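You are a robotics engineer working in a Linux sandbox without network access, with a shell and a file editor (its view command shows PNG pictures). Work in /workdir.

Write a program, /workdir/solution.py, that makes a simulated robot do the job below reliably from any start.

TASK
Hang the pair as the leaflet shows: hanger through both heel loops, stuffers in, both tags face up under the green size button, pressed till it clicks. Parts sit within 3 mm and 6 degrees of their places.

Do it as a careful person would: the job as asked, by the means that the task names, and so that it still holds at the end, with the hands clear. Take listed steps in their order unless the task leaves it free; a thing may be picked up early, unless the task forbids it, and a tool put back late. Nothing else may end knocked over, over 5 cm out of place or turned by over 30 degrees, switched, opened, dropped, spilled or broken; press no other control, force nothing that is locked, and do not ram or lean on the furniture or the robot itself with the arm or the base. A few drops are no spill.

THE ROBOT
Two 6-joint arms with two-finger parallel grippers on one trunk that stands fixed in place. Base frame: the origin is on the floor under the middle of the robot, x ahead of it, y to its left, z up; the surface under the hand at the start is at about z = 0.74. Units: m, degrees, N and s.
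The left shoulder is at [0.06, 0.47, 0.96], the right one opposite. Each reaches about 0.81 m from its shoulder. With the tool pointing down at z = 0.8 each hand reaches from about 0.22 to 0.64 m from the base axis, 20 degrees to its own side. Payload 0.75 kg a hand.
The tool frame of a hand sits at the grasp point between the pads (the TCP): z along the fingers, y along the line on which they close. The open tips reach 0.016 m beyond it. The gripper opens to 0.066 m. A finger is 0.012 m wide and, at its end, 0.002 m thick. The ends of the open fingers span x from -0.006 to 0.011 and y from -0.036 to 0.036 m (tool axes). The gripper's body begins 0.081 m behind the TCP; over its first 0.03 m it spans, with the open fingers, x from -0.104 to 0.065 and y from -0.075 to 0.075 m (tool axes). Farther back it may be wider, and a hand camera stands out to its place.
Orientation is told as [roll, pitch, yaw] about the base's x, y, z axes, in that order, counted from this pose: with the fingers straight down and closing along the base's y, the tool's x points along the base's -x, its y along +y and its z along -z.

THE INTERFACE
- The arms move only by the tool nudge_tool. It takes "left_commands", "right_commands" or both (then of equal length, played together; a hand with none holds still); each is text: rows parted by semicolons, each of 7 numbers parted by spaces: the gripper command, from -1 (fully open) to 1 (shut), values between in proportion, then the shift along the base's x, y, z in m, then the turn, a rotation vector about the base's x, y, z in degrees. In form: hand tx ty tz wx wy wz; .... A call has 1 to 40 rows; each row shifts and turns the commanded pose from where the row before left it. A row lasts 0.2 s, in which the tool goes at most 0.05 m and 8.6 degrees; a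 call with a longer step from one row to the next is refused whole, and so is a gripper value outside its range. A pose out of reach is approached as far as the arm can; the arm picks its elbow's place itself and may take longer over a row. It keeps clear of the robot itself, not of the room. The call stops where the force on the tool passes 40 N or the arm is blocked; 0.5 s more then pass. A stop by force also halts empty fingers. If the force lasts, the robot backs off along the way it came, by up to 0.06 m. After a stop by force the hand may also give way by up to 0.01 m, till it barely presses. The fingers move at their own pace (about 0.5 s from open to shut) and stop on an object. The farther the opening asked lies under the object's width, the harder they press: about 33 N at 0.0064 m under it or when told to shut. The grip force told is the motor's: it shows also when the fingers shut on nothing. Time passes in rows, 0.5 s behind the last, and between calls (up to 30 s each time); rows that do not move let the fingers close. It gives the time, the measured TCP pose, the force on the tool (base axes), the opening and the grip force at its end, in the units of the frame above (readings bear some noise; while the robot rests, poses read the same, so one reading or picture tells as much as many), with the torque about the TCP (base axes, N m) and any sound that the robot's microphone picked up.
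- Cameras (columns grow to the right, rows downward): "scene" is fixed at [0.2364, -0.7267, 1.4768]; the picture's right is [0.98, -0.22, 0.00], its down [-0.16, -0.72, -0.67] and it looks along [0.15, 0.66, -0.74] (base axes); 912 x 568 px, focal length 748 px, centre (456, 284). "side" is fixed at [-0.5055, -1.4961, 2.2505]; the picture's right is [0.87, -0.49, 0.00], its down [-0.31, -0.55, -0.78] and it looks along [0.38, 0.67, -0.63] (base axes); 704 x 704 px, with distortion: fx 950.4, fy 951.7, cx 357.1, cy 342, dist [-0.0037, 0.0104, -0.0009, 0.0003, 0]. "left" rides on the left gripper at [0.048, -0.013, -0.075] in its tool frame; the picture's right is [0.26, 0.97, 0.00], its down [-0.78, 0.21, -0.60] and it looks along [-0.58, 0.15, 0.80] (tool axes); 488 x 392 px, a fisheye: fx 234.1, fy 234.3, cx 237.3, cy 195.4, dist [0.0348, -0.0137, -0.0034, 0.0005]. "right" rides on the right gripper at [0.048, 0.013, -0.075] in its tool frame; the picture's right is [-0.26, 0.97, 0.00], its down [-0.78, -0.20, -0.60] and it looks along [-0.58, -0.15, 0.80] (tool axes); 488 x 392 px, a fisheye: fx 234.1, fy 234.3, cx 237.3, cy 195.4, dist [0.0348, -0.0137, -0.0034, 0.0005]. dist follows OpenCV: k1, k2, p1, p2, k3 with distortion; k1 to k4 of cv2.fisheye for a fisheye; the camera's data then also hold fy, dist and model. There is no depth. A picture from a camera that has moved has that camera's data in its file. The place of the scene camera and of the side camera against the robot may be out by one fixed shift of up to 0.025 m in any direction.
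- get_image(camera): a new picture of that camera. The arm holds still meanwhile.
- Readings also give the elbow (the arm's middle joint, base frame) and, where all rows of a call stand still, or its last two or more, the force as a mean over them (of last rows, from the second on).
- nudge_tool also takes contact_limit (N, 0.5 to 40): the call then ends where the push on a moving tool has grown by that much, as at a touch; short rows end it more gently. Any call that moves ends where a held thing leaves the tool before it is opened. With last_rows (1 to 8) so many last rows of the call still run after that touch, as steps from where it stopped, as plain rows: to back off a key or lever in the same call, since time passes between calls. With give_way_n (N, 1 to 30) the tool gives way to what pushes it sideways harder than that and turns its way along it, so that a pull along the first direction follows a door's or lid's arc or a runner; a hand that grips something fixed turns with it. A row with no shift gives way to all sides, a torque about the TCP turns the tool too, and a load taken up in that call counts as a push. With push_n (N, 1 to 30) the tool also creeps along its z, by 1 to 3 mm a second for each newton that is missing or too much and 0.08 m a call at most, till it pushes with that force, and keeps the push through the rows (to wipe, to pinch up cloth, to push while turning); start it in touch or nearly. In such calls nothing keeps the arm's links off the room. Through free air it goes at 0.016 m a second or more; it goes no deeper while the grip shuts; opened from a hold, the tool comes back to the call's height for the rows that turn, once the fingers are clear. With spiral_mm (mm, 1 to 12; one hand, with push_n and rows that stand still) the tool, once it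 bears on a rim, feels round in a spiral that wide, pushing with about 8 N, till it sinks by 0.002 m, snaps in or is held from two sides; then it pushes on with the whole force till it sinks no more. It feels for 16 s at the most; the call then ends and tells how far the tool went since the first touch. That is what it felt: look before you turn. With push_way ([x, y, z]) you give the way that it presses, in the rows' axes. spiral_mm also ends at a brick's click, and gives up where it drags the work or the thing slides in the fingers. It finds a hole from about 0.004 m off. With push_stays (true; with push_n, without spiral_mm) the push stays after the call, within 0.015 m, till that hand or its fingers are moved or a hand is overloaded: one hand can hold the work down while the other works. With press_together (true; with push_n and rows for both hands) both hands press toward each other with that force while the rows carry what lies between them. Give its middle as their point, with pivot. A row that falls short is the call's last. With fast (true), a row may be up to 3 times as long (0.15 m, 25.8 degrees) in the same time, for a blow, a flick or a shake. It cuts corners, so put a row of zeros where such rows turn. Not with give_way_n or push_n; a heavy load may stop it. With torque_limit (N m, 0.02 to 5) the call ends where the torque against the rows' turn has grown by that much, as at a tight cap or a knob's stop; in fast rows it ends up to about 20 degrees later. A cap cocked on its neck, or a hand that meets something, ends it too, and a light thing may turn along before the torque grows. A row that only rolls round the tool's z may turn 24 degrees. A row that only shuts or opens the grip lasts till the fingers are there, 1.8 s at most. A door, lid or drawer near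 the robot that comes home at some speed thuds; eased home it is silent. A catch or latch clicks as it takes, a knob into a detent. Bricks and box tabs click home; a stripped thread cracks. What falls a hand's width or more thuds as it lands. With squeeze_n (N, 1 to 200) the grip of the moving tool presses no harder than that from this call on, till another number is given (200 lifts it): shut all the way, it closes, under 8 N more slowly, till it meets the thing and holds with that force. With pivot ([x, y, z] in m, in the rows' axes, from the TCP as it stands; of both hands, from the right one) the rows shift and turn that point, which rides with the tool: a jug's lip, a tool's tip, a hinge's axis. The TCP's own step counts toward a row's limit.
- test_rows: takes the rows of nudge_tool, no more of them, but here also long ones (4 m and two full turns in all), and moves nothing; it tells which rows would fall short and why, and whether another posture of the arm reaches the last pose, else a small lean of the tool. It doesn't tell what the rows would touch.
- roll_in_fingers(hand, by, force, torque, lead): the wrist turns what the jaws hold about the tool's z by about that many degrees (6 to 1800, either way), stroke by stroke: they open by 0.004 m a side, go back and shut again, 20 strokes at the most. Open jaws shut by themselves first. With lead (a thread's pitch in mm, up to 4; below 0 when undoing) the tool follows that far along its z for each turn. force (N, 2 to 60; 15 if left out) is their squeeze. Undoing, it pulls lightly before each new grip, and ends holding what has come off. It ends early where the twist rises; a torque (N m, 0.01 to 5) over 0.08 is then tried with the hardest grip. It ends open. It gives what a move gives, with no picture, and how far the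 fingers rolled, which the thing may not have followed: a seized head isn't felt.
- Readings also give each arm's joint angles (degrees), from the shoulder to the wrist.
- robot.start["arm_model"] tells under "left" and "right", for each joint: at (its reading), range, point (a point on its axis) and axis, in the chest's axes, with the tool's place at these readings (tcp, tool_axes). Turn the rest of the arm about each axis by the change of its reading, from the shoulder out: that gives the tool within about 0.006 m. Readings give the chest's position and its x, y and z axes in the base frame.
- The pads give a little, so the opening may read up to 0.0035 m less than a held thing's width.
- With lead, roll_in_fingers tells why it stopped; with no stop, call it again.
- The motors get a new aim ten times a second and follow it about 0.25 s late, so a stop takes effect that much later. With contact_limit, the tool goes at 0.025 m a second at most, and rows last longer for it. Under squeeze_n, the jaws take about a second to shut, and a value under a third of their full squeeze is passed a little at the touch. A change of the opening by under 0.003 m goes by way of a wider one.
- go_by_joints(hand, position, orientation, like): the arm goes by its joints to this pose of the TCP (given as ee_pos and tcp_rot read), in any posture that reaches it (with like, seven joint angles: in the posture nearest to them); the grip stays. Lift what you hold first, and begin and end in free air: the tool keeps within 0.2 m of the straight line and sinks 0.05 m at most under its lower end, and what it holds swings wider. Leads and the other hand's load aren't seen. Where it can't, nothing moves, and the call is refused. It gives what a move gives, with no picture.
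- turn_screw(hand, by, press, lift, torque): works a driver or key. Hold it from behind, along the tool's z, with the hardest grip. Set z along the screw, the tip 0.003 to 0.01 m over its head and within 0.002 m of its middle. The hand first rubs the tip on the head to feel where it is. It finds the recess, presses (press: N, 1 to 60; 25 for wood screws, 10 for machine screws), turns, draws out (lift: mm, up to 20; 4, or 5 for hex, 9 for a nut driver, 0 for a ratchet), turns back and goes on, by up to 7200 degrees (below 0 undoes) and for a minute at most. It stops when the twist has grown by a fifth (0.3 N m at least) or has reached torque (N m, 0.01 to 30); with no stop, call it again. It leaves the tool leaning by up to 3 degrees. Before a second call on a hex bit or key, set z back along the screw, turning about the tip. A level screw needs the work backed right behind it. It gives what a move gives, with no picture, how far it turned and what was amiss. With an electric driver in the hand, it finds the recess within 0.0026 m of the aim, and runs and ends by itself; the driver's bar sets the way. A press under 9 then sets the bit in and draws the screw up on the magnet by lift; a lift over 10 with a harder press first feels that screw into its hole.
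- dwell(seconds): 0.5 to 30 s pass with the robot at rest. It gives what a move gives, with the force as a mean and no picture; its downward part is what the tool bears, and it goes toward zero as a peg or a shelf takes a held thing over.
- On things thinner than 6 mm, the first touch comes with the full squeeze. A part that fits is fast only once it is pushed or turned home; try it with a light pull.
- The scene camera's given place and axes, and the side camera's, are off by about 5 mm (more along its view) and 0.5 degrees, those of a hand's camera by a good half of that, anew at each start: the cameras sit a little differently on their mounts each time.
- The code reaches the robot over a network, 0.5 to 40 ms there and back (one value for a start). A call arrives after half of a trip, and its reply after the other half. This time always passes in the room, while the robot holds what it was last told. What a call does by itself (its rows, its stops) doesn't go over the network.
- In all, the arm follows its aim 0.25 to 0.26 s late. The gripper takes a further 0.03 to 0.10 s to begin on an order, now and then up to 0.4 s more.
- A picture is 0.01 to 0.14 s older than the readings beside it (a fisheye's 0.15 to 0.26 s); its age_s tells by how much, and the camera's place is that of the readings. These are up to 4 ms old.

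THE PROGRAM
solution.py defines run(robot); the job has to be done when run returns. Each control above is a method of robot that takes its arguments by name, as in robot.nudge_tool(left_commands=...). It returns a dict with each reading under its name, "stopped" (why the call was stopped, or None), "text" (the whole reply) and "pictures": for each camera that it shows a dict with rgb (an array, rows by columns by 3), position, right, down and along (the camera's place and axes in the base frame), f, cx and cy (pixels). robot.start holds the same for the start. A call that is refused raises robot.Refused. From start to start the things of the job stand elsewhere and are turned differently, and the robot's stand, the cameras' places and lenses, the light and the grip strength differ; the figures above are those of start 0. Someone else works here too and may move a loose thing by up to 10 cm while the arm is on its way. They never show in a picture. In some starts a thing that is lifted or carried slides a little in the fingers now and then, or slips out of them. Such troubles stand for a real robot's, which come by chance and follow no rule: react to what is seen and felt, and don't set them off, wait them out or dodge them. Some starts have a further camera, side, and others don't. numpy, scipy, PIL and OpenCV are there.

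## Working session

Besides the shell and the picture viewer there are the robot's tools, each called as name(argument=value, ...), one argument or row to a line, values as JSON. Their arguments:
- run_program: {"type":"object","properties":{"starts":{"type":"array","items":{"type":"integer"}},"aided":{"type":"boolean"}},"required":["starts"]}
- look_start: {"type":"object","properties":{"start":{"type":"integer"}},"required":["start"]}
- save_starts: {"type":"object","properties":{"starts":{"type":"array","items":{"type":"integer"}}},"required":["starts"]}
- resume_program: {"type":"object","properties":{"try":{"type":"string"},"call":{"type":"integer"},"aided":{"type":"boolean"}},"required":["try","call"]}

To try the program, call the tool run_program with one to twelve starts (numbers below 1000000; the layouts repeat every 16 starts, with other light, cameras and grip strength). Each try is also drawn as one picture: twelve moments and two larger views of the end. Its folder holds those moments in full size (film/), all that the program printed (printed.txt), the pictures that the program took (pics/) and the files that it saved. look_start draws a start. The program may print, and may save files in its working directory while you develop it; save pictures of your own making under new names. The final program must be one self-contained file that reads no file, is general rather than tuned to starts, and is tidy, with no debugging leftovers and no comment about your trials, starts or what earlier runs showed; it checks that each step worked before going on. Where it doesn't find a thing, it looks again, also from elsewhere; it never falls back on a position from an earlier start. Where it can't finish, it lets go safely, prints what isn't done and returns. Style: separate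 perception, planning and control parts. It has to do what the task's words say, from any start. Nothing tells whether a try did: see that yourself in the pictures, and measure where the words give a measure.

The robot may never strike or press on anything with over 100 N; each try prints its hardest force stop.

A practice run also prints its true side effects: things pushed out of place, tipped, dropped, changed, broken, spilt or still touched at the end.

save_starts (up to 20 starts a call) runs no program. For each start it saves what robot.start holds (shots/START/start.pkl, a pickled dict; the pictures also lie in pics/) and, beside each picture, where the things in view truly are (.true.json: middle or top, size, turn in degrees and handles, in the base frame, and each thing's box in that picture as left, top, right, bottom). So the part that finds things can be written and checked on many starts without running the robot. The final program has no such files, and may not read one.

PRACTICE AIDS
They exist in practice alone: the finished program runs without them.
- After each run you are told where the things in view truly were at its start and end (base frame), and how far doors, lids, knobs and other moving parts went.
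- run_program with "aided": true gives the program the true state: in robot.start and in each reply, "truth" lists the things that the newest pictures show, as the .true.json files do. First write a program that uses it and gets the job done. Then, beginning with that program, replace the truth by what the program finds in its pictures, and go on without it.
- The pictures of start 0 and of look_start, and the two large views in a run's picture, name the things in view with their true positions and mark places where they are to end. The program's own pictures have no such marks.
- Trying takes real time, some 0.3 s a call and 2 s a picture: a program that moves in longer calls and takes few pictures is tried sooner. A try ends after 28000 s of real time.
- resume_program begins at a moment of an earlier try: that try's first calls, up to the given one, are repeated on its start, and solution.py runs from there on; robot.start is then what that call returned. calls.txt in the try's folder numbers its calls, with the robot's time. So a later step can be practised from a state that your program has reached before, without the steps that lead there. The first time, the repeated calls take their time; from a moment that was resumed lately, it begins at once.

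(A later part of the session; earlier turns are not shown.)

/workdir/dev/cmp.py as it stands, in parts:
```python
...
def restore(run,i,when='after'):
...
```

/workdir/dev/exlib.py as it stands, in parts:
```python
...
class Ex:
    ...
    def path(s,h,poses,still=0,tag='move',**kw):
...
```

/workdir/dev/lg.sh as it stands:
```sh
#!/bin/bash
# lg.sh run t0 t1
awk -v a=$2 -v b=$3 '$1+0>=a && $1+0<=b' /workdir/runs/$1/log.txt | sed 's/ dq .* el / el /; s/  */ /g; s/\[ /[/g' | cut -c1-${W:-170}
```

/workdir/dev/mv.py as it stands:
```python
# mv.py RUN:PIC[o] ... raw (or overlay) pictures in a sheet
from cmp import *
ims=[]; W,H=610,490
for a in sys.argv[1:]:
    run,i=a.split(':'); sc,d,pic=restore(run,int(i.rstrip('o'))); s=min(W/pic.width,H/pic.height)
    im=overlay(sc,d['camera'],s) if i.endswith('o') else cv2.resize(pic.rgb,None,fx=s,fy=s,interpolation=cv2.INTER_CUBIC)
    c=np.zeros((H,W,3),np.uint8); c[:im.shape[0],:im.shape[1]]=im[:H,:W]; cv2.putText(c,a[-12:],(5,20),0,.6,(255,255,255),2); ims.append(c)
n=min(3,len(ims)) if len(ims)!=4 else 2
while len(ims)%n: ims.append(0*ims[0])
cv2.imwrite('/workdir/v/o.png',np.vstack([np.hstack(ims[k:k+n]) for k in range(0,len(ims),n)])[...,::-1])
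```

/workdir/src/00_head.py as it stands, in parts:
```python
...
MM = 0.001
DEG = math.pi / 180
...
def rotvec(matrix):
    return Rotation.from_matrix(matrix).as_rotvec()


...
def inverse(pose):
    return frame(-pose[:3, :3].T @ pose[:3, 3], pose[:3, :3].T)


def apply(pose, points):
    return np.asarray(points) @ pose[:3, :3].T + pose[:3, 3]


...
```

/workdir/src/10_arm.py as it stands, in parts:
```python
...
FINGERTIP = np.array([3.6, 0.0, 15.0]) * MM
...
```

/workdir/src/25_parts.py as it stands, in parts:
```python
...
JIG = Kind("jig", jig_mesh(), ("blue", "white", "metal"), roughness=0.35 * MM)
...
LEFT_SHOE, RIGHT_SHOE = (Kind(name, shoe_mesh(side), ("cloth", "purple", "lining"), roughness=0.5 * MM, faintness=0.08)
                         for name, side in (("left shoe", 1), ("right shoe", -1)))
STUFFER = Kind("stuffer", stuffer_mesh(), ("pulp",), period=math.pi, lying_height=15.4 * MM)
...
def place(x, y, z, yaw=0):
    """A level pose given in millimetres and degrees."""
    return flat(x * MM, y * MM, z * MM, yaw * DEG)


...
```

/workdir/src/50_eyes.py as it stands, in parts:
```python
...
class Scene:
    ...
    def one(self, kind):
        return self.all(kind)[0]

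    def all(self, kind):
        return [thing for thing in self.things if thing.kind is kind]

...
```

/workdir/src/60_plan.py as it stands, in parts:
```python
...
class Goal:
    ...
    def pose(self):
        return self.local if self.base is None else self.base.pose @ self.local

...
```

View /workdir/runs/034_start1019/film.png

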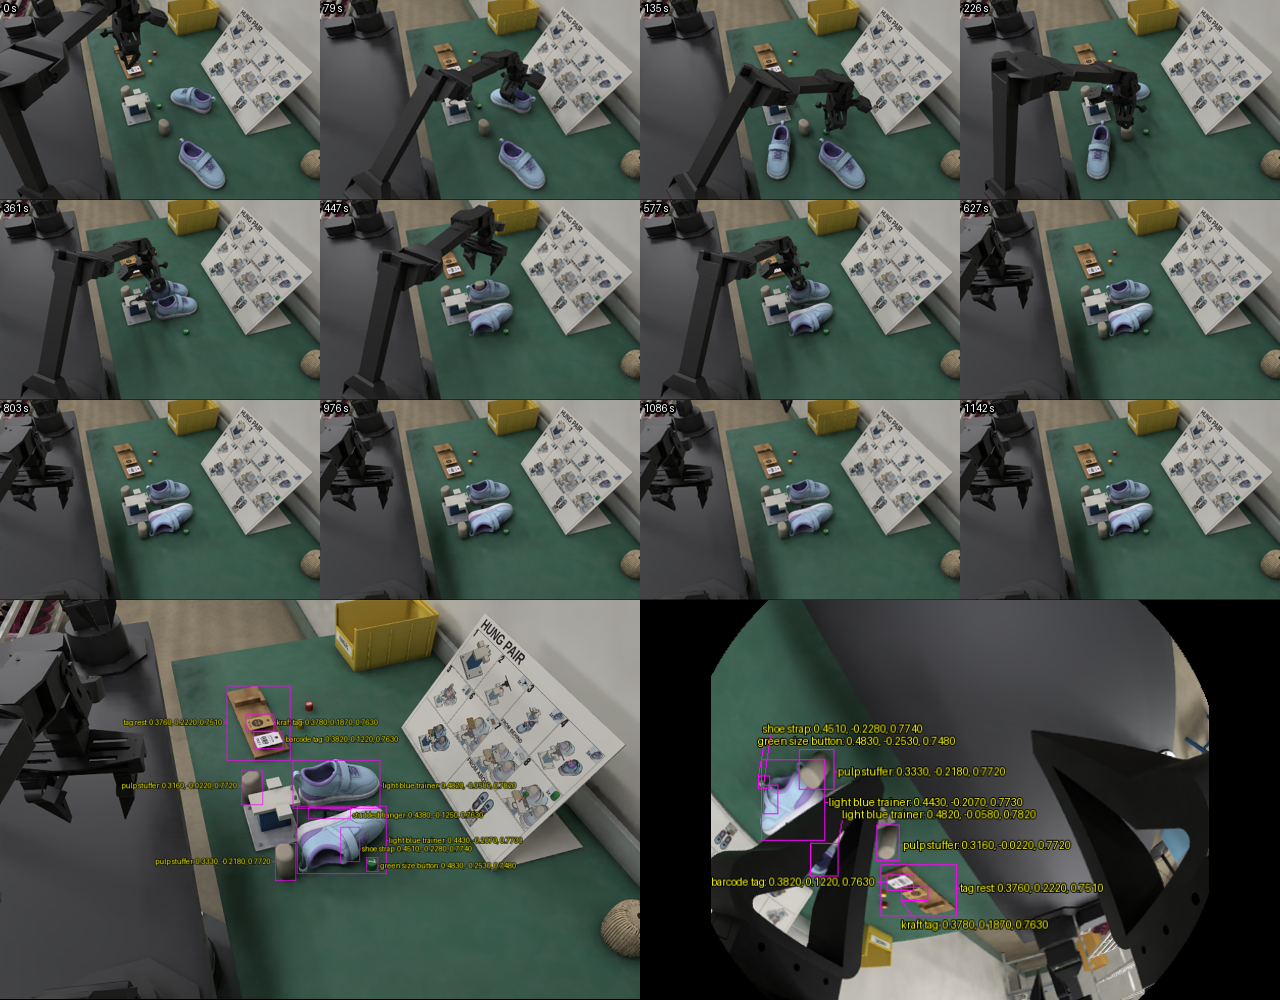

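```bash
cd /workdir; dev/lg.sh 034_start1019 303 404 | cut -c1-215
```

```text
 303.8 mv r n1 0.9mm err [0.5 0.5 0.2] [0.2 -0.2 -0.1] el 70 F [6.3, 9.3, -1.8]
 305.1 mv r n1 0.8mm err [-0.5 -0.1 0. ] [0. 0.1 -0.1] el 70 F [2.8, 2.6, -1.4]
 305.1 pic 85 call 200 right 0.3s *stu:0.58/97/0 lef:0.47/193/3 rig:0.56/155/3 han:0.69/82/1 jig:0.47/187/2 res:0.10/85/0!! stu:0.53/98/2
 305.1 in hand [0.25 -0.12 -0.5 ] [1.6 -0.08 -0.09] gap 29.3
 305.1 brought stuffer 3.0 mm 0.2 0.4 deg [0.35 -0.26 2.96] el 70
 308.4 mv r n4 29.6mm err [0.7 1.8 0.4] [0.2 -0.2 0.2] el 68 F [5.1, 8.0, -0.9]
 308.4 pic 86 call 203 right 0.3s lef:0.53/240/3 rig:0.50/188/2 han:0.67/137/1 jig:0.53/203/0 res:0.25/105/0! stu:0.55/89/2 kra:-0.20/8/0! *stu:0.51/101/2
 308.4 PLACED stuffer 1.6 mm 0.4 0.7 deg [-1. -1. 0.29]
 308.4 pic 87 call 204 scene 0.2s res:0.52/35/0 rig:0.59/260/0 lef:0.56/254/1 jig:0.69/260/0 han:0.67/181/1 stu:0.38/15/0 stu:0.64/48/0 bar:0.45/22/0 gre:0.54/38/0
 308.4 CARRY stuffer right final tip [0. 0. 52.] lean 20b roll 0 cost 2.1 from [447. -52. 763.] 180 to [447. -53. 763.] -180 call 204
 311.4 mv r n4 19.7mm err [0.5 -1. 1.6] [0. -0.1 -0.2] el 67 F [-9.1, -13.6, -3.8]
 311.4 pic 88 call 206 right 0.2s lef:0.55/252/2 rig:0.47/223/2 han:0.65/149/1 jig:0.54/194/1 res:0.27/105/1! stu:0.59/82/2 kra:0.66/24/0 *stu:0.48/88/1
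 313.9 mv r n6 32.5mm err [-0.2 -0.3 -1.2] [-0.2 0.1 -0.1] el 70 F [3.0, 4.3, -0.9]
 313.9 pic 89 call 208 right 0.2s lef:0.53/227/3 rig:0.53/181/2 han:0.67/133/1 jig:0.47/199/1 res:0.21/103/0! stu:0.58/92/1 *stu:0.60/109/1
 313.9 steered [-0.02 0.33 -0.55] [-0.54 0.24 -0.06]
 316.1 mv r n4 19.7mm err [-0.7 -1.1 -1.9] [-0.4 0.2 -0.2] el 72 F [5.8, 8.0, -1.8]
 317.4 mv r n1 2.4mm err [0.1 0. 0.1] [0.1 -0. -0.3] el 71 F [10.1, 15.7, -0.9]
 317.4 pic 90 call 211 right 0.4s lef:0.47/206/2 rig:0.56/136/2 han:0.61/123/0 jig:0.46/193/1 res:0.09/86/0!! stu:0.49/93/1 *stu:0.56/127/1
 317.4 pic 91 call 212 scene 0.3s rig:0.61/260/0 lef:0.57/228/1 jig:0.69/260/0 han:0.69/175/1 stu:-0.24/5/0! stu:0.65/48/0 gre:0.56/38/0 red:-0.18/10/0!
 317.4 pic 92 call 213 side 0.2s res:0.36/243/1 lef:0.58/242/1 rig:0.63/154/1 jig:0.59/66/0 han:-0.30/3/0! kra:0.66/137/0 stu:-0.17/11/0! bar:0.59/129/0 stu:0.54/51/0 red
 317.4 steered [-0.16 0.44 -0.17] [-0.18 0.05 -0.16]
 320.0 shut 12 gap 30.0 9.8
 320.0 pic 93 call 215 right 0.2s *stu:0.54/93/1 lef:0.47/186/5 rig:0.56/147/2 han:0.64/67/1 jig:0.48/160/1 res:0.18/97/1! stu:0.46/94/2
 320.0 in hand [0.83 -0.02 -0.34] [0.71 0.8 0.57] gap 30.0
 321.5 mv r n1 3.3mm err [0.5 1.1 1.5] [0.2 -0.2 0.3] el 72 F [6.4, 8.6, 0.0]
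 322.9 mv r n1 1.5mm err [-0.4 -0.3 -0.6] [-0.1 -0. 0.2] el 72 F [7.4, 9.4, -1.3]
 324.2 mv r n1 0.4mm err [0.3 -0. 0.1] [0.1 -0. -0.1] el 72 F [4.3, 5.1, 0.7]
 325.5 mv r n1 0.2mm err [0. 0.4 -0.2] [0.1 -0.1 0.1] el 72 F [7.0, 10.8, -1.3]
 325.5 pic 94 call 220 right 0.3s *stu:0.56/95/1 lef:0.45/183/4 rig:0.55/143/3 han:0.61/100/1 jig:0.46/168/2 res:0.12/99/0!! stu:0.47/91/1 bar:0.59/26/0 kra:0.38/17/0
 325.5 in hand [0.88 -0.02 -0.35] [1.09 1.44 0.92] gap 30.0
 325.5 brought stuffer 4.3 mm 0.2 1.7 deg [-1.58 -1.25 4.18] el 72
 327.3 mv r n1 5.9mm err [0.2 1. 2.5] [0.5 -0.2 -0. ] el 72 F [0.2, -0.7, -2.1]
 328.6 mv r n1 2.7mm err [0.2 -0.4 0.4] [-0.1 -0. -0. ] el 72 F [-3.4, -4.7, -2.6]
 330.0 mv r n1 0.4mm err [-0.6 0.3 0.1] [0.1 0. -0.1] el 72 F [5.3, 8.6, -0.5]
 330.0 pic 95 call 224 right 0.2s *stu:0.57/98/1 lef:0.46/183/9 rig:0.53/161/3 han:0.61/100/1 jig:0.48/173/1 res:0.20/110/1! stu:0.54/90/1 bar:0.59/32/0 kra:0.61/21/0
 330.0 in hand [0.97 -0.01 -0.43] [1.28 2.04 1.18] gap 30.0
 331.8 mv r n1 1.0mm err [-0. 0.7 -1.1] [0.2 -0.1 0.1] el 72 F [3.3, 4.4, -2.7]
 333.2 mv r n1 0.8mm err [0.2 0.4 0. ] [0.1 -0.2 0.1] el 72 F [1.7, 1.6, -3.1]
 334.6 mv r n1 0.6mm err [0.1 -0.5 -1. ] [-0.1 -0.1 0.1] el 72 F [3.6, 3.6, -3.1]
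 336.0 mv r n1 2.9mm err [-0.3 -1. 0.1] [-0.2 0.1 0.1] el 69 F [-7.3, -10.3, -3.6]
 336.0 pic 96 call 229 right 0.4s *stu:0.59/101/1 lef:0.50/197/15 rig:0.52/166/5 han:0.57/96/4 jig:0.46/170/2 res:0.14/95/1!! stu:0.51/92/1 bar:0.63/37/0 kra:0.55/26/0
 336.0 in hand [1.05 -0.01 -0.47] [1.4 2.69 1.38] gap 30.0
 336.0 steered [0.79 0.05 0.15] [0.06 -0.51 -0.19]
 337.7 mv r n1 6.9mm err [-0. -0.8 -0.2] [-0.1 -0. -0.2] el 69 F [-3.0, -5.8, -2.5]
 339.1 mv r n1 0.8mm err [0.1 -0.1 -0.3] [-0. -0.1 0.1] el 69 F [3.2, 5.0, -1.4]
 339.1 pic 97 call 232 right 0.2s *stu:0.60/105/1 lef:0.45/193/21 rig:0.56/148/4 han:0.52/104/4 jig:0.49/156/2 res:0.16/86/0! stu:0.46/96/2 bar:0.56/41/1 kra:0.55/27/0
 339.1 in hand [1.11 0.01 -0.42] [1.39 3.53 1.49] gap 30.0
 339.1 brought stuffer 3.6 mm 0.4 0.9 deg [-2.42 -0.64 2.98] el 69
 340.7 mv r n1 2.1mm err [0.5 -0.1 0.2] [0. -0.1 0.1] el 69 F [7.7, 12.3, -1.3]
 342.0 mv r n1 0.5mm err [0.3 -0.1 -0.1] [-0. -0.1 0. ] el 69 F [6.0, 8.7, -1.2]
 343.5 mv r n1 0.4mm err [0.6 -0.1 -0. ] [0. -0.2 -0.1] el 69 F [2.7, 3.5, -2.1]
 344.8 mv r n1 0.7mm err [0. -0.2 0.2] [-0.1 -0. -0.1] el 69 F [0.2, -1.5, -1.9]
 344.8 pic 98 call 237 right 0.2s *stu:0.56/109/1 lef:0.44/180/17 rig:0.53/152/5 han:0.54/107/20 jig:0.47/166/5 res:0.15/81/0! stu:0.46/96/4 bar:0.57/47/1 kra:0.55/34/0
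 344.8 in hand [1.18 0.02 -0.36] [1.34 4.4 1.59] gap 30.0
 344.8 brought stuffer 3.1 mm 0.6 1.7 deg [-2.34 0.45 2.74] el 69
 346.9 mv r n1 1.3mm err [0.4 -1.1 -0.3] [-0.2 -0. -0. ] el 69 F [-3.9, -7.0, -4.0]
 348.3 mv r n1 1.3mm err [0.3 -0.3 -0.3] [-0. -0.1 -0.1] el 69 F [0.8, 0.6, -2.4]
 349.6 mv r n1 0.7mm err [0.5 -0.6 -0.6] [0.1 -0.1 -0.2] el 70 F [11.1, 15.4, 0.3]
 351.0 mv r n1 1.1mm err [0.3 -0.4 0. ] [-0.1 -0.1 -0.1] el 70 F [8.5, 11.1, -1.4]
 351.0 pic 99 call 242 right 0.4s *stu:0.52/108/2 lef:0.43/180/12 rig:0.54/158/5 han:0.56/109/17 jig:0.44/167/8 res:0.12/84/1!! stu:0.43/94/4 bar:0.50/56/3 kra:0.56/45/1
 351.0 in hand [1.3 0.03 -0.26] [1.41 5.41 1.72] gap 29.7
 351.0 brought stuffer 2.7 mm 0.6 1.6 deg [-1.72 -0.36 2.48] el 70
 354.3 mv r n4 30.9mm err [-0.4 -0.8 -0.5] [-0.2 -0. -0. ] el 68 F [-2.8, -4.5, -3.5]
 354.3 pic 100 call 245 right 0.2s lef:0.49/221/7 rig:0.44/196/2 han:0.67/186/26 jig:0.55/193/10 res:0.19/110/2! stu:0.61/90/7 bar:0.63/56/2 kra:0.64/63/1 *stu:0.52/108/1
 354.3 PLACED stuffer 4.3 mm 0.4 0.3 deg [0.18 4.12 0.43]
 354.3 pic 101 call 246 scene 0.2s res:0.54/35/0 rig:0.59/260/1 lef:0.51/230/2 jig:0.68/260/0 han:0.62/186/15 stu:0.42/14/0 stu:0.64/48/0 bar:0.47/19/0 gre:0.55/38/0
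 354.3 CARRY left shoe right final tip [48. 0. 48.] lean 15b roll 0 cost 3.5 from [394. -59. 739.] 2 to [400. -54. 740.] 0 call 246
 357.4 mv r n4 17.4mm err [-1.4 -0.7 -1.9] [-0.3 0.2 0.2] el 70 F [6.5, 10.9, -0.1]
 357.4 pic 102 call 248 right 0.2s rig:0.40/208/6 han:0.68/260/23 jig:0.57/240/8 res:0.35/120/1 stu:0.47/96/0 stu:0.58/78/5 bar:0.59/33/0 kra:0.63/48/0 *lef:0.51/260/3
 360.5 mv r n8 44.5mm err [-0.8 -0.7 -0.3] [-0.1 0.1 0.2] el 73 F [1.0, 1.8, 0.3]
 360.5 pic 103 call 250 right 0.6s rig:0.51/117/2 han:0.64/260/20 jig:0.53/240/9 res:0.11/86/2!! stu:0.54/141/2 stu:0.45/87/6 bar:0.57/28/3 kra:0.56/45/1 *lef:0.43/233/4
 360.5 pic 104 call 251 scene 0.2s rig:0.59/260/0 lef:0.58/190/1 jig:0.68/260/0 han:0.63/176/8 stu:-0.30/3/0! stu:0.64/48/0 gre:0.55/38/0
 360.5 pic 105 call 252 side 0.3s res:0.36/242/1 lef:0.55/214/3 rig:0.61/166/1 jig:0.60/83/0 han:-0.17/11/0! kra:0.66/137/0 stu:0.32/20/0 bar:0.59/130/0 stu:0.57/51/0 red
 360.5 steered [-0.96 0.99 -0.48] [0.06 0.1 -0.07]
 364.0 mv r n5 29.6mm err [-0.1 -1.7 0.2] [-0.1 0. -0.2] el 74 F [-5.8, -10.5, -1.2]
 365.3 mv r n1 1.7mm err [0.5 0.6 0.2] [0.2 -0.1 -0. ] el 74 F [0.5, 1.4, -2.9]
 365.3 pic 106 call 255 right 0.7s rig:0.49/83/1 han:0.55/233/14 jig:0.40/199/6 res:0.03/44/1!! stu:0.47/198/6 stu:0.34/80/4 bar:0.58/22/2 kra:0.50/20/0 *lef:0.37/182/3
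 365.3 pic 107 call 256 scene 0.2s rig:0.58/260/1 lef:0.60/121/1 jig:0.67/260/0 han:0.66/155/6 stu:0.62/30/0 gre:0.56/38/0 red:-0.20/8/0!
 365.3 pic 108 call 257 side 0.4s res:0.36/243/1 lef:0.54/175/2 rig:0.66/142/0 jig:0.52/38/0 han:-0.35/2/0! kra:0.66/137/0 stu:0.22/14/0! bar:0.59/130/0 stu:0.55/51/0 red
 368.3 mv r n1 1.2mm err [1. 0.1 0.3] [0.1 -0.3 -0.1] el 74 F [5.7, 6.2, -2.5]
 369.6 mv r n1 1.1mm err [0.5 0.1 0.1] [0. -0.2 0.1] el 74 F [10.9, 13.4, -0.5]
 369.6 pic 109 call 260 right 0.8s rig:0.53/83/2 han:0.55/241/15 jig:0.44/207/5 res:-0.01/45/1!! stu:0.47/198/2 stu:0.33/80/3 bar:0.53/24/3 kra:0.53/21/1 *lef:0.37/170/2
 369.6 pic 110 call 261 scene 0.4s rig:0.58/260/0 lef:0.59/119/1 jig:0.68/260/0 han:0.66/155/5 stu:0.63/30/0 gre:0.56/38/0 red:-0.21/7/0!
 369.6 pic 111 call 262 side 0.3s res:0.36/243/1 lef:0.55/177/1 rig:0.66/139/0 jig:0.53/39/0 han:-0.30/3/0! kra:0.66/137/0 stu:-0.16/13/0! bar:0.59/130/0 stu:0.55/51/0 re
 369.6 steered [0.12 0.07 0.27] [0.31 -0.31 0.08]
 372.8 shut 25 gap 52.8 26.3
 372.8 pic 112 call 264 right 0.7s *lef:0.35/151/2 rig:0.49/88/2 han:0.49/200/19 jig:0.42/158/3 res:0.07/48/1!! stu:0.46/199/2 stu:0.35/79/1 bar:0.56/35/0 kra:0.52/22/0
 372.8 in hand [-0.23 -0.18 0.04] [-0.08 -0.62 -0.31] gap 52.8
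 375.3 mv r n3 25.0mm err [-0.4 -0.9 -3.8] [-0.3 0.3 0.1] el 74 F [2.0, 2.0, -3.4]
 375.3 pic 113 call 266 right 0.9s *lef:0.31/158/2 rig:0.49/122/2 han:0.42/199/16 jig:0.51/124/2 stu:0.41/198/2 res:0.09/80/3!! stu:0.37/80/0 bar:0.54/46/1 kra:0.52/45/1
 375.3 in hand [-0.53 -0.18 0.05] [-0.05 -0.96 -0.46] gap 52.8
 381.1 mv r n14 73.8mm err [-1.3 0.1 -1.2] [-0.2 0.2 -0. ] el 57 F [-1.7, -2.1, -3.9]
 381.1 pic 114 call 269 right 1.5s *lef:0.39/156/0 rig:0.03/222/2!! stu:0.39/198/1 res:0.27/92/1! han:-0.06/18/1! jig:0.55/121/1 stu:0.64/26/0
 381.1 in hand [-0.51 -0.13 0.01] [-0.08 -0.95 -0.48] gap 52.8
 385.6 mv r n9 51.8mm err [-1.6 -0.1 -2.3] [-0.1 0.4 0.2] el 61 F [-7.3, -10.5, -4.0]
 386.9 mv r n1 3.0mm err [-0.5 0.1 -0.9] [0.1 0.1 -0.2] el 61 F [-4.2, -6.1, -3.4]
 386.9 pic 115 call 272 right 0.6s *lef:0.36/158/0 rig:0.03/137/1!! han:-0.00/72/6!! jig:0.55/153/0 res:0.15/87/0! stu:0.39/198/1 stu:0.51/71/1
 386.9 in hand [-0.53 -0.1 0.04] [-0.1 -0.98 -0.52] gap 52.8
 386.9 steered [-0.59 0.14 -0.94] [0.22 0.05 -0.25]
 389.8 mv r n5 28.1mm err [-0.8 0. -0.5] [-0.1 0.2 0.1] el 63 F [-9.6, -14.1, -2.6]
 389.8 pic 116 call 274 right 0.7s *lef:0.35/157/1 rig:0.01/91/2!! han:0.02/78/9!! jig:0.64/112/0 res:-0.02/24/0! stu:0.44/198/1 stu:0.59/67/1
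 389.8 in hand [-0.46 -0.08 0. ] [-0.07 -0.85 -0.45] gap 52.8
 389.8 steered [-1.2 -0.08 -0.9 ] [0.01 0.01 0.06]
 392.2 mv r n3 15.0mm err [-0. -0.1 -1.9] [-0.1 0.2 -0.1] el 67 F [3.5, 3.8, -4.3]
 392.2 pic 117 call 276 right 0.8s *lef:0.39/156/1 rig:-0.04/102/3!! han:0.01/120/3!! jig:0.63/112/2 res:-0.05/18/0! stu:0.46/198/1 stu:0.59/70/2
 392.2 in hand [-0.51 -0.07 0.05] [-0.06 -0.96 -0.47] gap 52.8
 392.2 steered [0.33 0.4 -1.23] [0.03 0.42 0.08]
 394.8 mv r n3 14.5mm err [-0.7 0.4 -0.8] [0.1 0.1 -0. ] el 72 F [1.9, 1.3, -2.0]
 394.8 pic 118 call 278 right 0.9s *lef:0.39/156/0 rig:0.01/93/0!! han:0.03/151/4!! jig:0.49/140/1 res:-0.04/30/0!! stu:0.49/198/0 stu:0.49/71/1
 394.8 in hand [-0.51 -0.05 0.07] [-0.04 -1. -0.48] gap 52.8
 394.8 steered [-0.39 0.68 -0.59] [0.14 0.06 0.1 ]
 397.0 mv r n1 2.3mm err [0.3 0.3 0.8] [-0. 0. -0.1] el 69 F [2.8, 3.5, -1.5]
 397.0 pic 119 call 280 right 0.9s *lef:0.38/161/0 rig:-0.01/88/0!! han:0.02/154/2!! jig:0.41/154/1 res:-0.03/28/0!! stu:0.47/198/0 stu:0.38/79/1
 397.0 in hand [-0.53 -0.04 0.1 ] [-0.04 -1.05 -0.49] gap 52.8
 397.0 brought left shoe 1.8 mm 0.1 0.0 deg [-0.13 0.06 1.84] el 69
 401.3 mv r n6 53.7mm err [0.6 -0. 2.2] [0.2 -0.3 0.2] el 67 F [-1.0, -2.8, -2.4]
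 401.3 pic 120 call 283 right 1.0s rig:0.02/158/6!! han:-0.01/243/1!! jig:0.54/260/0 res:0.20/87/9! stu:0.49/109/10 stu:0.59/82/1 *lef:0.53/257/18
 401.3 PLACED left shoe 0.7 mm 1.2 0.4 deg [-0.28 1.94 -0.2 ]
 401.3 pic 121 call 284 scene 0.5s res:0.56/43/0 rig:0.02/260/5!! lef:0.58/260/3 jig:0.66/260/0 han:0.06/185/2!! stu:-0.18/10/0! stu:0.63/48/0 bar:-0.19/9/0! gre:0.55/38/
 401.3 pic 122 call 285 side 0.3s res:0.36/243/1 lef:0.58/260/2 rig:0.04/211/1!! jig:0.65/110/0 han:0.04/31/3! kra:0.65/137/0 stu:0.13/21/0! bar:0.59/129/0 stu:0.54/51/0 
 401.3 discover right shoe ['side', 'scene'] False [400. -139. 741.] 1 tilt 0
```

```bash
cd /workdir/dev; cat > /tmp/q.py <<'EOF'
import sys; sys.path.insert(0,'/workdir/dev')
from cmp import *
run='034_start1019'
for i in (84,85,86,89,90,93,94,95,96,97,98,99,100,102):
    sc,d,_=restore(run,i); sh=sc.one(LEFT_SHOE); t=min(sc.all(STUFFER),key=lambda t:np.linalg.norm(t.middle-sh.middle))
    P=inverse(sh.pose)@t.pose; J=inverse(sc.one(JIG).pose@place(18.3,42.7,0)); Q=J@sh.pose; R=J@t.pose
    print(i,'in shoe foot',np.round(P[:3,3]/MM,1),'tip',np.round(P[:2,2]/DEG,1),'| shoe',np.round(Q[:3,3]/MM,1),np.round(rotvec(Q[:3,:3])/DEG,1),'| stuf',np.round(R[:3,3]/MM,1),np.round(R[:2,2]/DEG,1),'| tool',np.round(apply(J@sc.tools['right'].pose,FINGERTIP)/MM,1))
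EOF
python /tmp/q.py; python mv.py 034_start1019:93o 034_start1019:99o
```

```text
84 in shoe foot [46.6  0.5 32.8] tip [1.4 0.3] | shoe [-0.2 -0.7 -0.4] [ 0.6 -0.3  0.2] | stuf [46.2 -0.4 32.6] [ 1.1 -0.3] | tool [47.2 -0.8 84. ]
85 in shoe foot [45.8  1.3 26.3] tip [1.4 0.3] | shoe [-0.3 -0.6 -0.5] [ 0.6 -0.3  0.2] | stuf [45.3  0.5 26. ] [ 1.1 -0.3] | tool [46.2  0.1 77.4]
86 in shoe foot [47.1  2.  23.6] tip [1.3 0.6] | shoe [-0.2 -0.5 -0.5] [ 0.6 -0.3  0.2] | stuf [46.7  1.4 23.3] [ 0.9 -0. ] | tool [ 48.1   2.  107.9]
89 in shoe foot [47.3  2.7 23.8] tip [ 1.  -0.2] | shoe [-0.1 -0.4 -0.6] [ 0.7 -0.4  0.1] | stuf [47.   2.1 23.5] [ 0.6 -0.8] | tool [47.5  1.6 95.2]
90 in shoe foot [47.3  3.  24. ] tip [ 0.9 -0.5] | shoe [-0.1 -0.4 -0.6] [ 0.7 -0.4  0.1] | stuf [47.1  2.4 23.7] [ 0.5 -1.1] | tool [47.4  1.8 75.5]
93 in shoe foot [48.1  3.4 24.4] tip [ 0.2 -1. ] | shoe [-0.2 -0.3 -0.7] [ 0.6 -0.4  0. ] | stuf [47.8  2.9 24.1] [-0.2 -1.7] | tool [47.   1.4 75.4]
94 in shoe foot [48.1  2.3 27.4] tip [ 0.5 -1.3] | shoe [-0.8 -0.4 -0.7] [ 0.7 -0.4  0. ] | stuf [47.   1.5 27.1] [ 0.1 -2. ] | tool [46.4 -0.3 78.4]
95 in shoe foot [48.8  1.8 33.7] tip [ 0.  -1.5] | shoe [-1.8 -0.8 -0.8] [ 0.7 -0.4  0.1] | stuf [46.7  0.7 33.4] [-0.4 -2.2] | tool [45.6 -1.3 84.5]
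96 in shoe foot [48.4  1.1 33.5] tip [ 1.1 -0.1] | shoe [-2.8 -1.8 -0.8] [ 0.7 -0.5  0.3] | stuf [45.3 -0.9 33.1] [ 0.6 -0.7] | tool [45.1 -1.5 84.3]
97 in shoe foot [48.9  1.6 26.2] tip [0.7 0.2] | shoe [-4.3 -2.7 -0.8] [ 0.7 -0.5  0.6] | stuf [44.3 -0.9 25.9] [ 0.2 -0.5] | tool [43.6 -1.3 77. ]
98 in shoe foot [48.8  0.5 26. ] tip [0.1 0.9] | shoe [-5.6 -3.5 -0.8] [ 0.7 -0.5  0.9] | stuf [42.9 -2.5 25.6] [-0.4  0.2] | tool [41.6 -2.3 76.7]
99 in shoe foot [48.2  1.4 25.7] tip [0.  0.4] | shoe [-6.  -4.5 -0.8] [ 0.7 -0.5  1.2] | stuf [41.9 -2.5 25.4] [-0.5 -0.3] | tool [40.3 -2.7 76.4]
100 in shoe foot [46.2 -3.1 23.7] tip [ 1.4 -0.2] | shoe [-6.1 -5.  -0.8] [ 0.7 -0.6  1.5] | stuf [39.9 -7.2 23.3] [ 0.8 -0.9] | tool [ 39.5  -4.  106.7]
102 in shoe foot [46.4 -2.8 23.9] tip [ 1.3 -0.3] | shoe [-6.1 -5.5 -0.8] [ 0.8 -0.5  1.8] | stuf [40.1 -7.2 23.4] [ 0.8 -1.1] | tool [ 39.9  -6.3 122. ]
```

View /workdir/v/o.png

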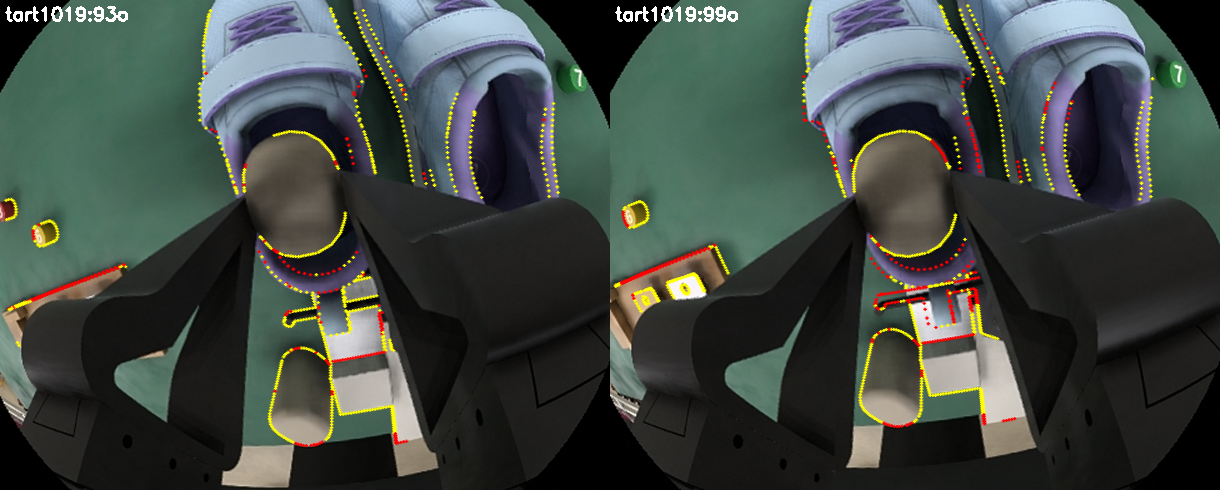

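```bash
cd /workdir/dev; cat > /tmp/q.py <<'EOF'
import sys; sys.path.insert(0,'/workdir/dev')
from cmp import *
run='034_start1019'; ims=[]
for i in (85,90,93,94,95,97,99,100):
    sc,d,pic=restore(run,i); im=pic.rgb[40:290,170:320]
    im=(255*(im/255.)**0.6).astype(np.uint8)
    im=cv2.resize(im,None,fx=2.4,fy=2.4,interpolation=cv2.INTER_CUBIC); cv2.putText(im,str(i),(5,25),0,.9,(255,255,0),2); ims.append(im)
cv2.imwrite('/workdir/v/o.png',np.vstack([np.hstack(ims[:4]),np.hstack(ims[4:])])[...,::-1])
EOF
python /tmp/q.py
```

```text
(no output)
```

View /workdir/v/o.png

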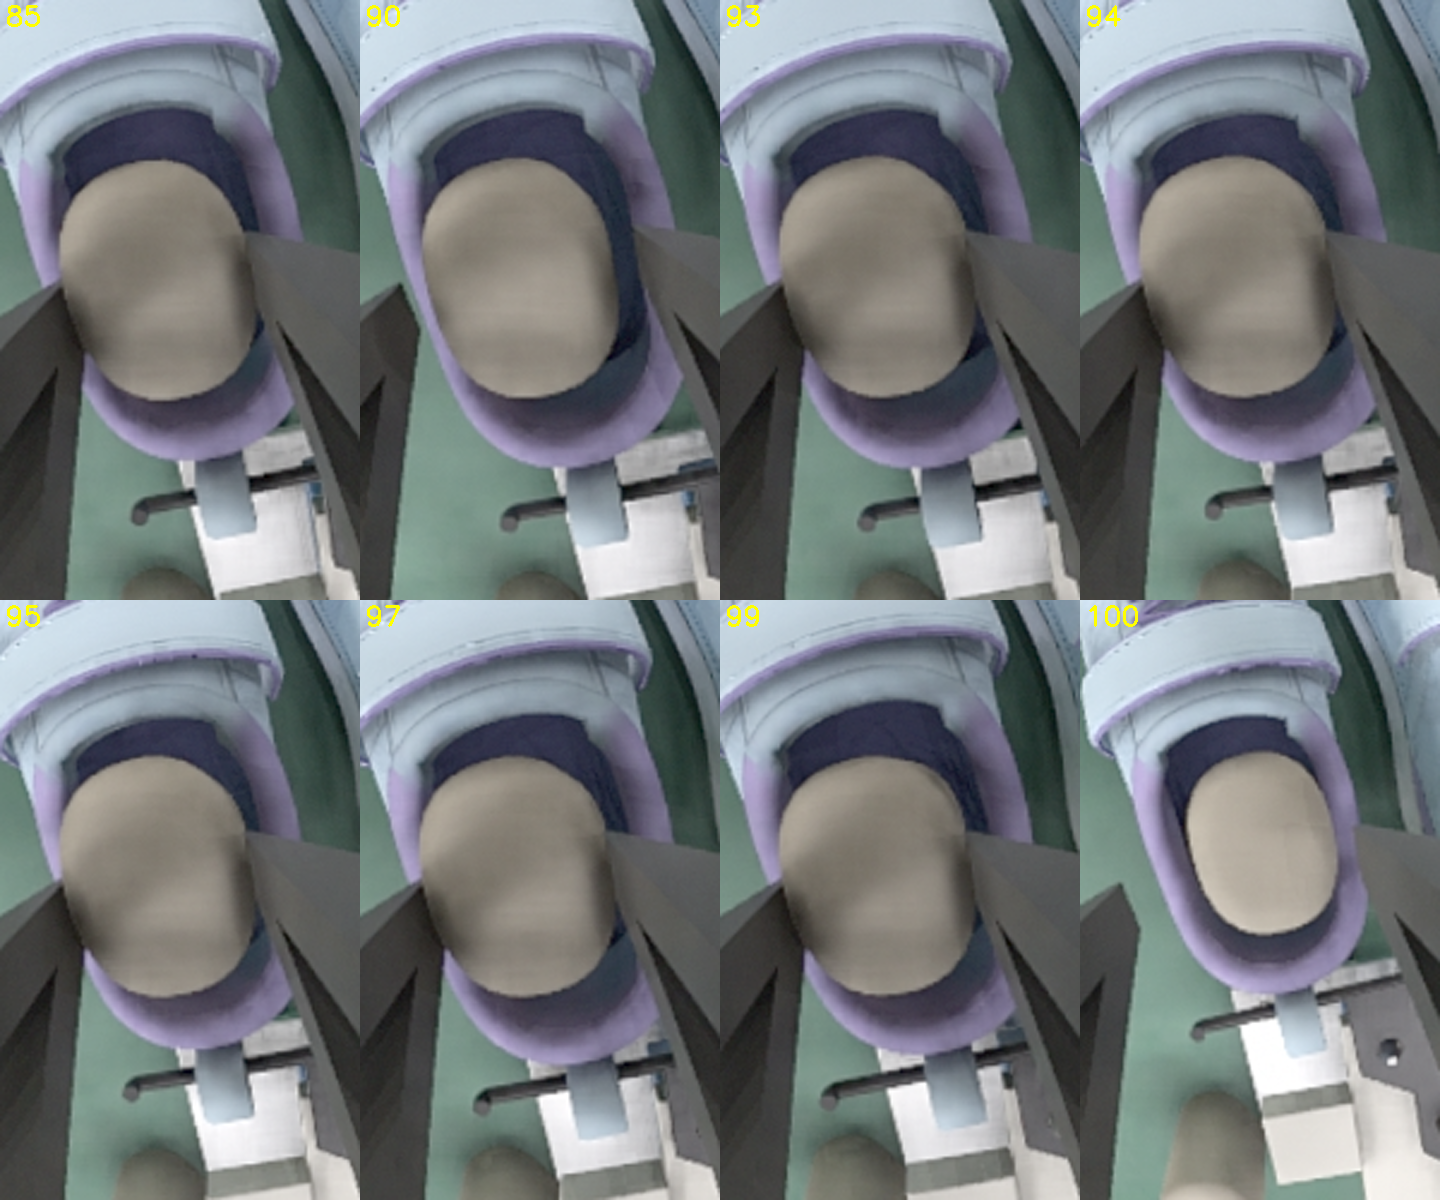

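```bash
cd /workdir; sed -n 150,336p src/30_camera.py; sed -n 1,95p src/40_belief.py
```

```text
        lines = self.pixels[:, None] + steps[:, None] * self.normals[:, None]
        along = 0.8 * (self.normals @ [[0, 1], [-1, 0]])[:, None]
        colours = (self.picture.colours(lines - along) + self.picture.colours(lines + along)) / 2
        features = shade_features(colours)
        change = features[:, 2:] - features[:, :-2]
        expected = (LIT_OR_SHADED[:, self.pairs[:, 1]] - LIT_OR_SHADED[:, self.pairs[:, 0]])[:, :, None]
        match = np.maximum(np.sum(change * unit(expected), axis=3), 0)
        agreement = match / (np.linalg.norm(change, axis=2) + 1e-6)
        quality = np.max(agreement ** 2 * np.tanh(match / (0.03 + 0.25 * np.linalg.norm(expected, axis=3))), axis=0)
        slope = np.linalg.norm(colours[:, 2:] - colours[:, :-2], axis=2)
        before, peak, after = slope[:, :-2], slope[:, 1:-1], slope[:, 2:]
        crest = (peak >= before) & (peak > after)
        self.offsets = steps[2:-2] + np.where(
            crest, 0.5 * (after - before) / np.maximum(2 * peak - before - after, 1e-6), 0)
        self.strengths = quality[:, 1:-1] * crest
        return self

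    def moved(self, pose):
        """How far each point has gone across its edge with the body at this pose."""
        return np.sum((self.picture.project(apply(pose, self.points)) - self.pixels) * self.normals, 1)

    def matches(self, pose, width):
        """Misfit in pixels of each point to its likeliest edge, and the weight of that."""
        gaps = self.offsets - self.moved(pose)[:, None]
        weights = self.strengths * np.exp(-0.5 * (gaps / width) ** 2)
        best = np.argmax(weights, axis=1)[:, None]
        return np.take_along_axis(gaps, best, 1)[:, 0], np.take_along_axis(weights, best, 1)[:, 0]

    def gradient(self, pose):
        """Pixels across each edge for a twist of the body in its own frame."""
        points = apply(pose, self.points)
        base = self.picture.project(points)
        across = np.array([np.sum((self.picture.project(points + 1e-5 * axis) - base) * self.normals, 1)
                           for axis in pose[:3, :3].T]).T / 1e-5
        return np.c_[across, np.cross(self.points, across)]

    def shift_scores(self, reach, coarse=1):
        """Mean edge match of the outline for every shift up to reach steps of coarse pixels."""
        features = self.picture.coarse_features if coarse > 1 else self.picture.features
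        size = (2 * reach + 1, 2 * reach + 1)
        total = np.zeros(size, np.float32)
        chosen = np.linspace(0, len(self) - 1, min(len(self), 110)).astype(int)
        for pixel, normal, pair in zip(self.pixels[chosen] / coarse, self.normals[chosen], self.pairs[chosen]):
            a, b = (cv2.getRectSubPix(features, size, tuple(map(float, pixel + s * normal)))
                    for s in (-1.3, 1.3))
            expected = PALETTE_FEATURES[pair[1]] - PALETTE_FEATURES[pair[0]]
            contrast = math.sqrt(expected @ expected)
            change = b - a
            match = np.maximum(change.reshape(-1, 3) @ (expected / contrast), 0).reshape(size)
            agreement = match * match / (np.einsum("ijk,ijk->ij", change, change) + 1e-9)
            total += agreement * np.tanh(match / (0.04 + 0.3 * contrast))
        return total / len(chosen)


GOOD_MATCH, SURE_MATCH = 0.27, 0.45


@dataclass
class View:
    """A picture and what is expected in it, in the camera's frame.  If given, `is_plain` tells of
    points in the table's plane whether bare table shows there."""
    picture: Picture
    ground: np.ndarray
    bodies: list
    is_plain: object = None

    def materials(self, rays, bodies):
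        depth, materials = cast(rays, bodies, self.ground)
        if self.is_plain:
            materials[(materials == MATERIAL["table"]) & ~self.is_plain(rays * depth[:, None])] = MATERIAL["unknown"]
        return self.picture.looks[materials]

    def outline(self, mesh, pose):
        return Outline(self, mesh, pose)


class EdgeFit:
    """The pose of a mesh that best matches a picture, given the covariance `spread` of a guess.

    `information` and `pull` are the picture's evidence on the twist from the guess, `score` is
    the mean match of the `count` visible edge points, `surprise` the twist's squared distance."""

    FEWEST = 14

    def __init__(self, view, mesh, guess, spread, roughness, start=np.zeros(6)):
        self.view, self.mesh, self.guess, self.spread = view, mesh, guess, spread
        self.twist, self.score, self.surprise = start, 0.0, 0.0
        self.information, self.pull = np.zeros((6, 6)), np.zeros(6)
        self.pixel = np.linalg.norm(apply(guess, mesh.centre)) / view.picture.focal[0]
        self.slack = roughness / self.pixel
        self.outline = view.outline(mesh, self.pose)
        self.width, self.other_starts = 1.0, []

    @property
    def pose(self):
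        return self.guess @ frame(self.twist[:3], rot(self.twist[3:]))

    @property
    def count(self):
        return len(self.outline)

    @property
    def merit(self):
        """The score, less what few points may score by chance."""
        return self.score - 0.6 / math.sqrt(self.count + 1)

    def _blurs(self, spread):
        """The main twists of a covariance, and how many pixels the edges move with each."""
        values, vectors = np.linalg.eigh(spread)
        root = vectors * np.sqrt(np.maximum(values, 0))
        _, pixels, ways = np.linalg.svd(self.outline.gradient(self.pose) @ root, full_matrices=False)
        return ways @ root.T, pixels / math.sqrt(self.count)

    def search(self):
        """Slides the outline over the picture to where it matches best, and notes from where
        else to start for the twists that no sliding makes up for."""
        if self.count < self.FEWEST:
            return self
        self.width = np.linalg.norm(self._blurs(self.spread)[1])
        if self.width < 1.5:
            return self
        middle = self.outline.points.mean(axis=0)
        pixels = self.view.picture.project(apply(self.pose, middle + 1e-5 * np.eye(4, 3, -1)))
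        slope = (pixels[1:] - pixels[0]).T / 1e-5 @ lever(middle)[:3]
        scatter = slope @ self.spread @ slope.T + np.eye(2)
        gain = self.spread @ slope.T @ np.linalg.inv(scatter)
        twists, blurs = self._blurs(self.spread - gain @ slope @ self.spread)
        self.width = np.linalg.norm(blurs)
        self.other_starts = [times * twist for times in (1.2, -1.2, 2.4, -2.4)
                             for twist, blur in zip(twists[:2], blurs) if abs(times) * blur > 3.5]
        reach = 3 * math.sqrt(np.linalg.eigvalsh(scatter)[1])
        coarse = 2 if reach > 14 and self.mesh.radius / self.pixel > 28 else 1
        reach = int(min(reach / coarse + 1, 45))
        scores = cv2.GaussianBlur(self.outline.shift_scores(reach, coarse), (0, 0),
                                  float(np.clip(0.4 * self.width / coarse, 0.5, 2.0)))
        shifts = coarse * (np.argwhere(np.ones_like(scores))[:, ::-1] - reach)
        merit = scores.ravel() * np.exp(-0.02 * np.sum((shifts @ np.linalg.inv(scatter)) * shifts, axis=1))
        self.twist, self.score = self.twist + gain @ shifts[np.argmax(merit)], merit.max()
        return self

    def refine(self):
        """Draws the edges onto those of the picture, with an ever narrower window."""
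        narrowest = max(1.0, self.slack)
        width = float(np.clip(1.3 * self.width, 1.6 * narrowest, 8.0))
        while self.count >= self.FEWEST:
            if np.abs(self.outline.moved(self.pose)).mean() > 1.5:
                self.outline = self.view.outline(self.mesh, self.pose)
                if self.count < self.FEWEST:
                    break
            self.outline.scan(int(2 * width + 3))
            for _ in range(2):
                self._step(width)
            if width == narrowest:
                self.score = self.outline.matches(self.pose, width)[1].mean()
                self.surprise = self.twist @ np.linalg.solve(self.spread, self.twist)
                return self
            width = max(narrowest, width / 1.5)
        self.score = 0.0
        return self

    def _step(self, width):
        """One Gauss-Newton step.  Each kind of edge may be biased, as blur and glare shift it."""
        gaps, weights = self.outline.matches(self.pose, width)
        gradient = self.outline.gradient(self.pose)
        low, high = self.outline.pairs.T
        kinds = np.minimum(low, high) * len(MATERIAL) + np.maximum(low, high)
        biases = (kinds[:, None] == np.unique(kinds)) * np.sign(high - low)[:, None]
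        columns = np.c_[gradient, biases * math.hypot(0.25, 0.5 * self.slack)]
        weighted = columns.T * (weights / (0.8 * width) ** 2)
        normal, pull = weighted @ columns, weighted @ (gaps + gradient @ self.twist)
        hidden = normal[:6, 6:] @ np.linalg.inv(normal[6:, 6:] + np.eye(len(pull) - 6))
        self.information = normal[:6, :6] - hidden @ normal[6:, :6]
        self.pull = pull[:6] - hidden @ pull[6:]
        self.twist = self.spread @ np.linalg.solve(np.eye(6) + self.information @ self.spread, self.pull)


def best_fit(view, mesh, guess, spread, roughness):
    """Fits from further starts until one fit is sure."""
    best = EdgeFit(view, mesh, guess, spread, roughness).search().refine()
    for start in list(best.other_starts):
        if best.merit > SURE_MATCH:
            break
        fit = EdgeFit(view, mesh, guess, spread, roughness, start).search().refine()
        best = max(best, fit, key=lambda one: one.merit - 0.003 * one.surprise)
    return best


# ======================================================================================
# Perception: one Gaussian estimate of arms, cameras and things
# ======================================================================================

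def sigmas(shift, turn):
    """Six standard deviations from millimetres and degrees, each one number or three."""
    return np.r_[np.broadcast_to(shift, 3) * MM, np.broadcast_to(turn, 3) * DEG]


def carry(pose):
    """Maps the twist of a frame, in its own axes, to that of a frame fixed to it at this pose."""
    return np.kron(np.eye(2), pose[:3, :3].T) @ lever(pose[:3, 3])


def spread_about(pivot, sigma):
    """The covariance of a frame's twist, from deviations about a pivot pose given in that frame."""
    matrix = carry(inverse(pivot))
    return matrix @ np.diag(np.square(sigma)) @ matrix.T


class Belief:
    """An error-state Kalman filter over frames; each frame owns six of its slots."""

    def __init__(self):
        self.frames = []
        self.covariance = np.zeros((0, 0))

    def add(self, item, sigma):
        size = len(self.covariance)
        self.covariance = np.pad(self.covariance, (0, 6))
        self.covariance[size:, size:] = np.diag(np.square(sigma))
        self.frames.append(item)
        return slice(size, size + 6)

    def spread(self, rows):
        return rows @ self.covariance @ rows.T

    def observe(self, rows, information, pull, noise):
        """Takes in evidence on the twist rows @ error, which is itself off by the noise."""
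        cross = self.covariance @ rows.T
        gain = cross @ np.linalg.inv(np.eye(len(rows)) + information @ (rows @ cross + noise))
        self.covariance = self.covariance - gain @ information @ cross.T
        self.covariance = (self.covariance + self.covariance.T) / 2
        error = gain @ pull
        for item in self.frames:
            item.correct(error[item.slots])

    def fade(self, slots, keep, sigma):
        """Scales what is known of some slots by keep and adds fresh noise."""
        keep = np.broadcast_to(keep, 6)
        self.covariance[slots] *= keep[:, None]
        self.covariance[:, slots] *= keep
        self.covariance[slots, slots] += np.diag(np.square(sigma))


class Frame:
    """A pose relative to a parent (None for the room), with its error in its own axes."""

    def __init__(self, belief, local, sigma, parent=None):
        self.belief, self.local, self.parent = belief, local, parent
        self.slots = belief.add(self, sigma)

    @property
    def pose(self):
        return self.local if self.parent is None else self.parent.pose @ self.local

    def correct(self, error):
        self.local = self.local @ frame(error[:3], rot(error[3:]))

    def rows(self):
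        """The frame's twist for each slot of the belief."""
        rows = np.zeros((6, len(self.belief.covariance)))
        rows[:, self.slots] = np.eye(6)
        return rows if self.parent is None else rows + carry(self.local) @ self.parent.rows()

    def rows_from(self, other):
        """The same for its twist against another frame."""
        if other is None:
            return self.rows()
        return self.rows() - carry(inverse(other.pose) @ self.pose) @ other.rows()

    def loosen(self, spread):
        self.belief.covariance[self.slots, self.slots] += spread

    def reset(self, local, sigma, parent=None):
        self.local, self.parent = local, parent
        self.belief.fade(self.slots, 0.0, sigma)

    def attach(self, parent):
        """From now on the frame moves with this parent."""
        change = np.eye(len(self.belief.covariance))
        change[self.slots] = self.rows_from(parent)
        self.belief.covariance = self.belief.spread(change)
        self.local = self.pose if parent is None else inverse(parent.pose) @ self.pose
        self.parent = parent
```

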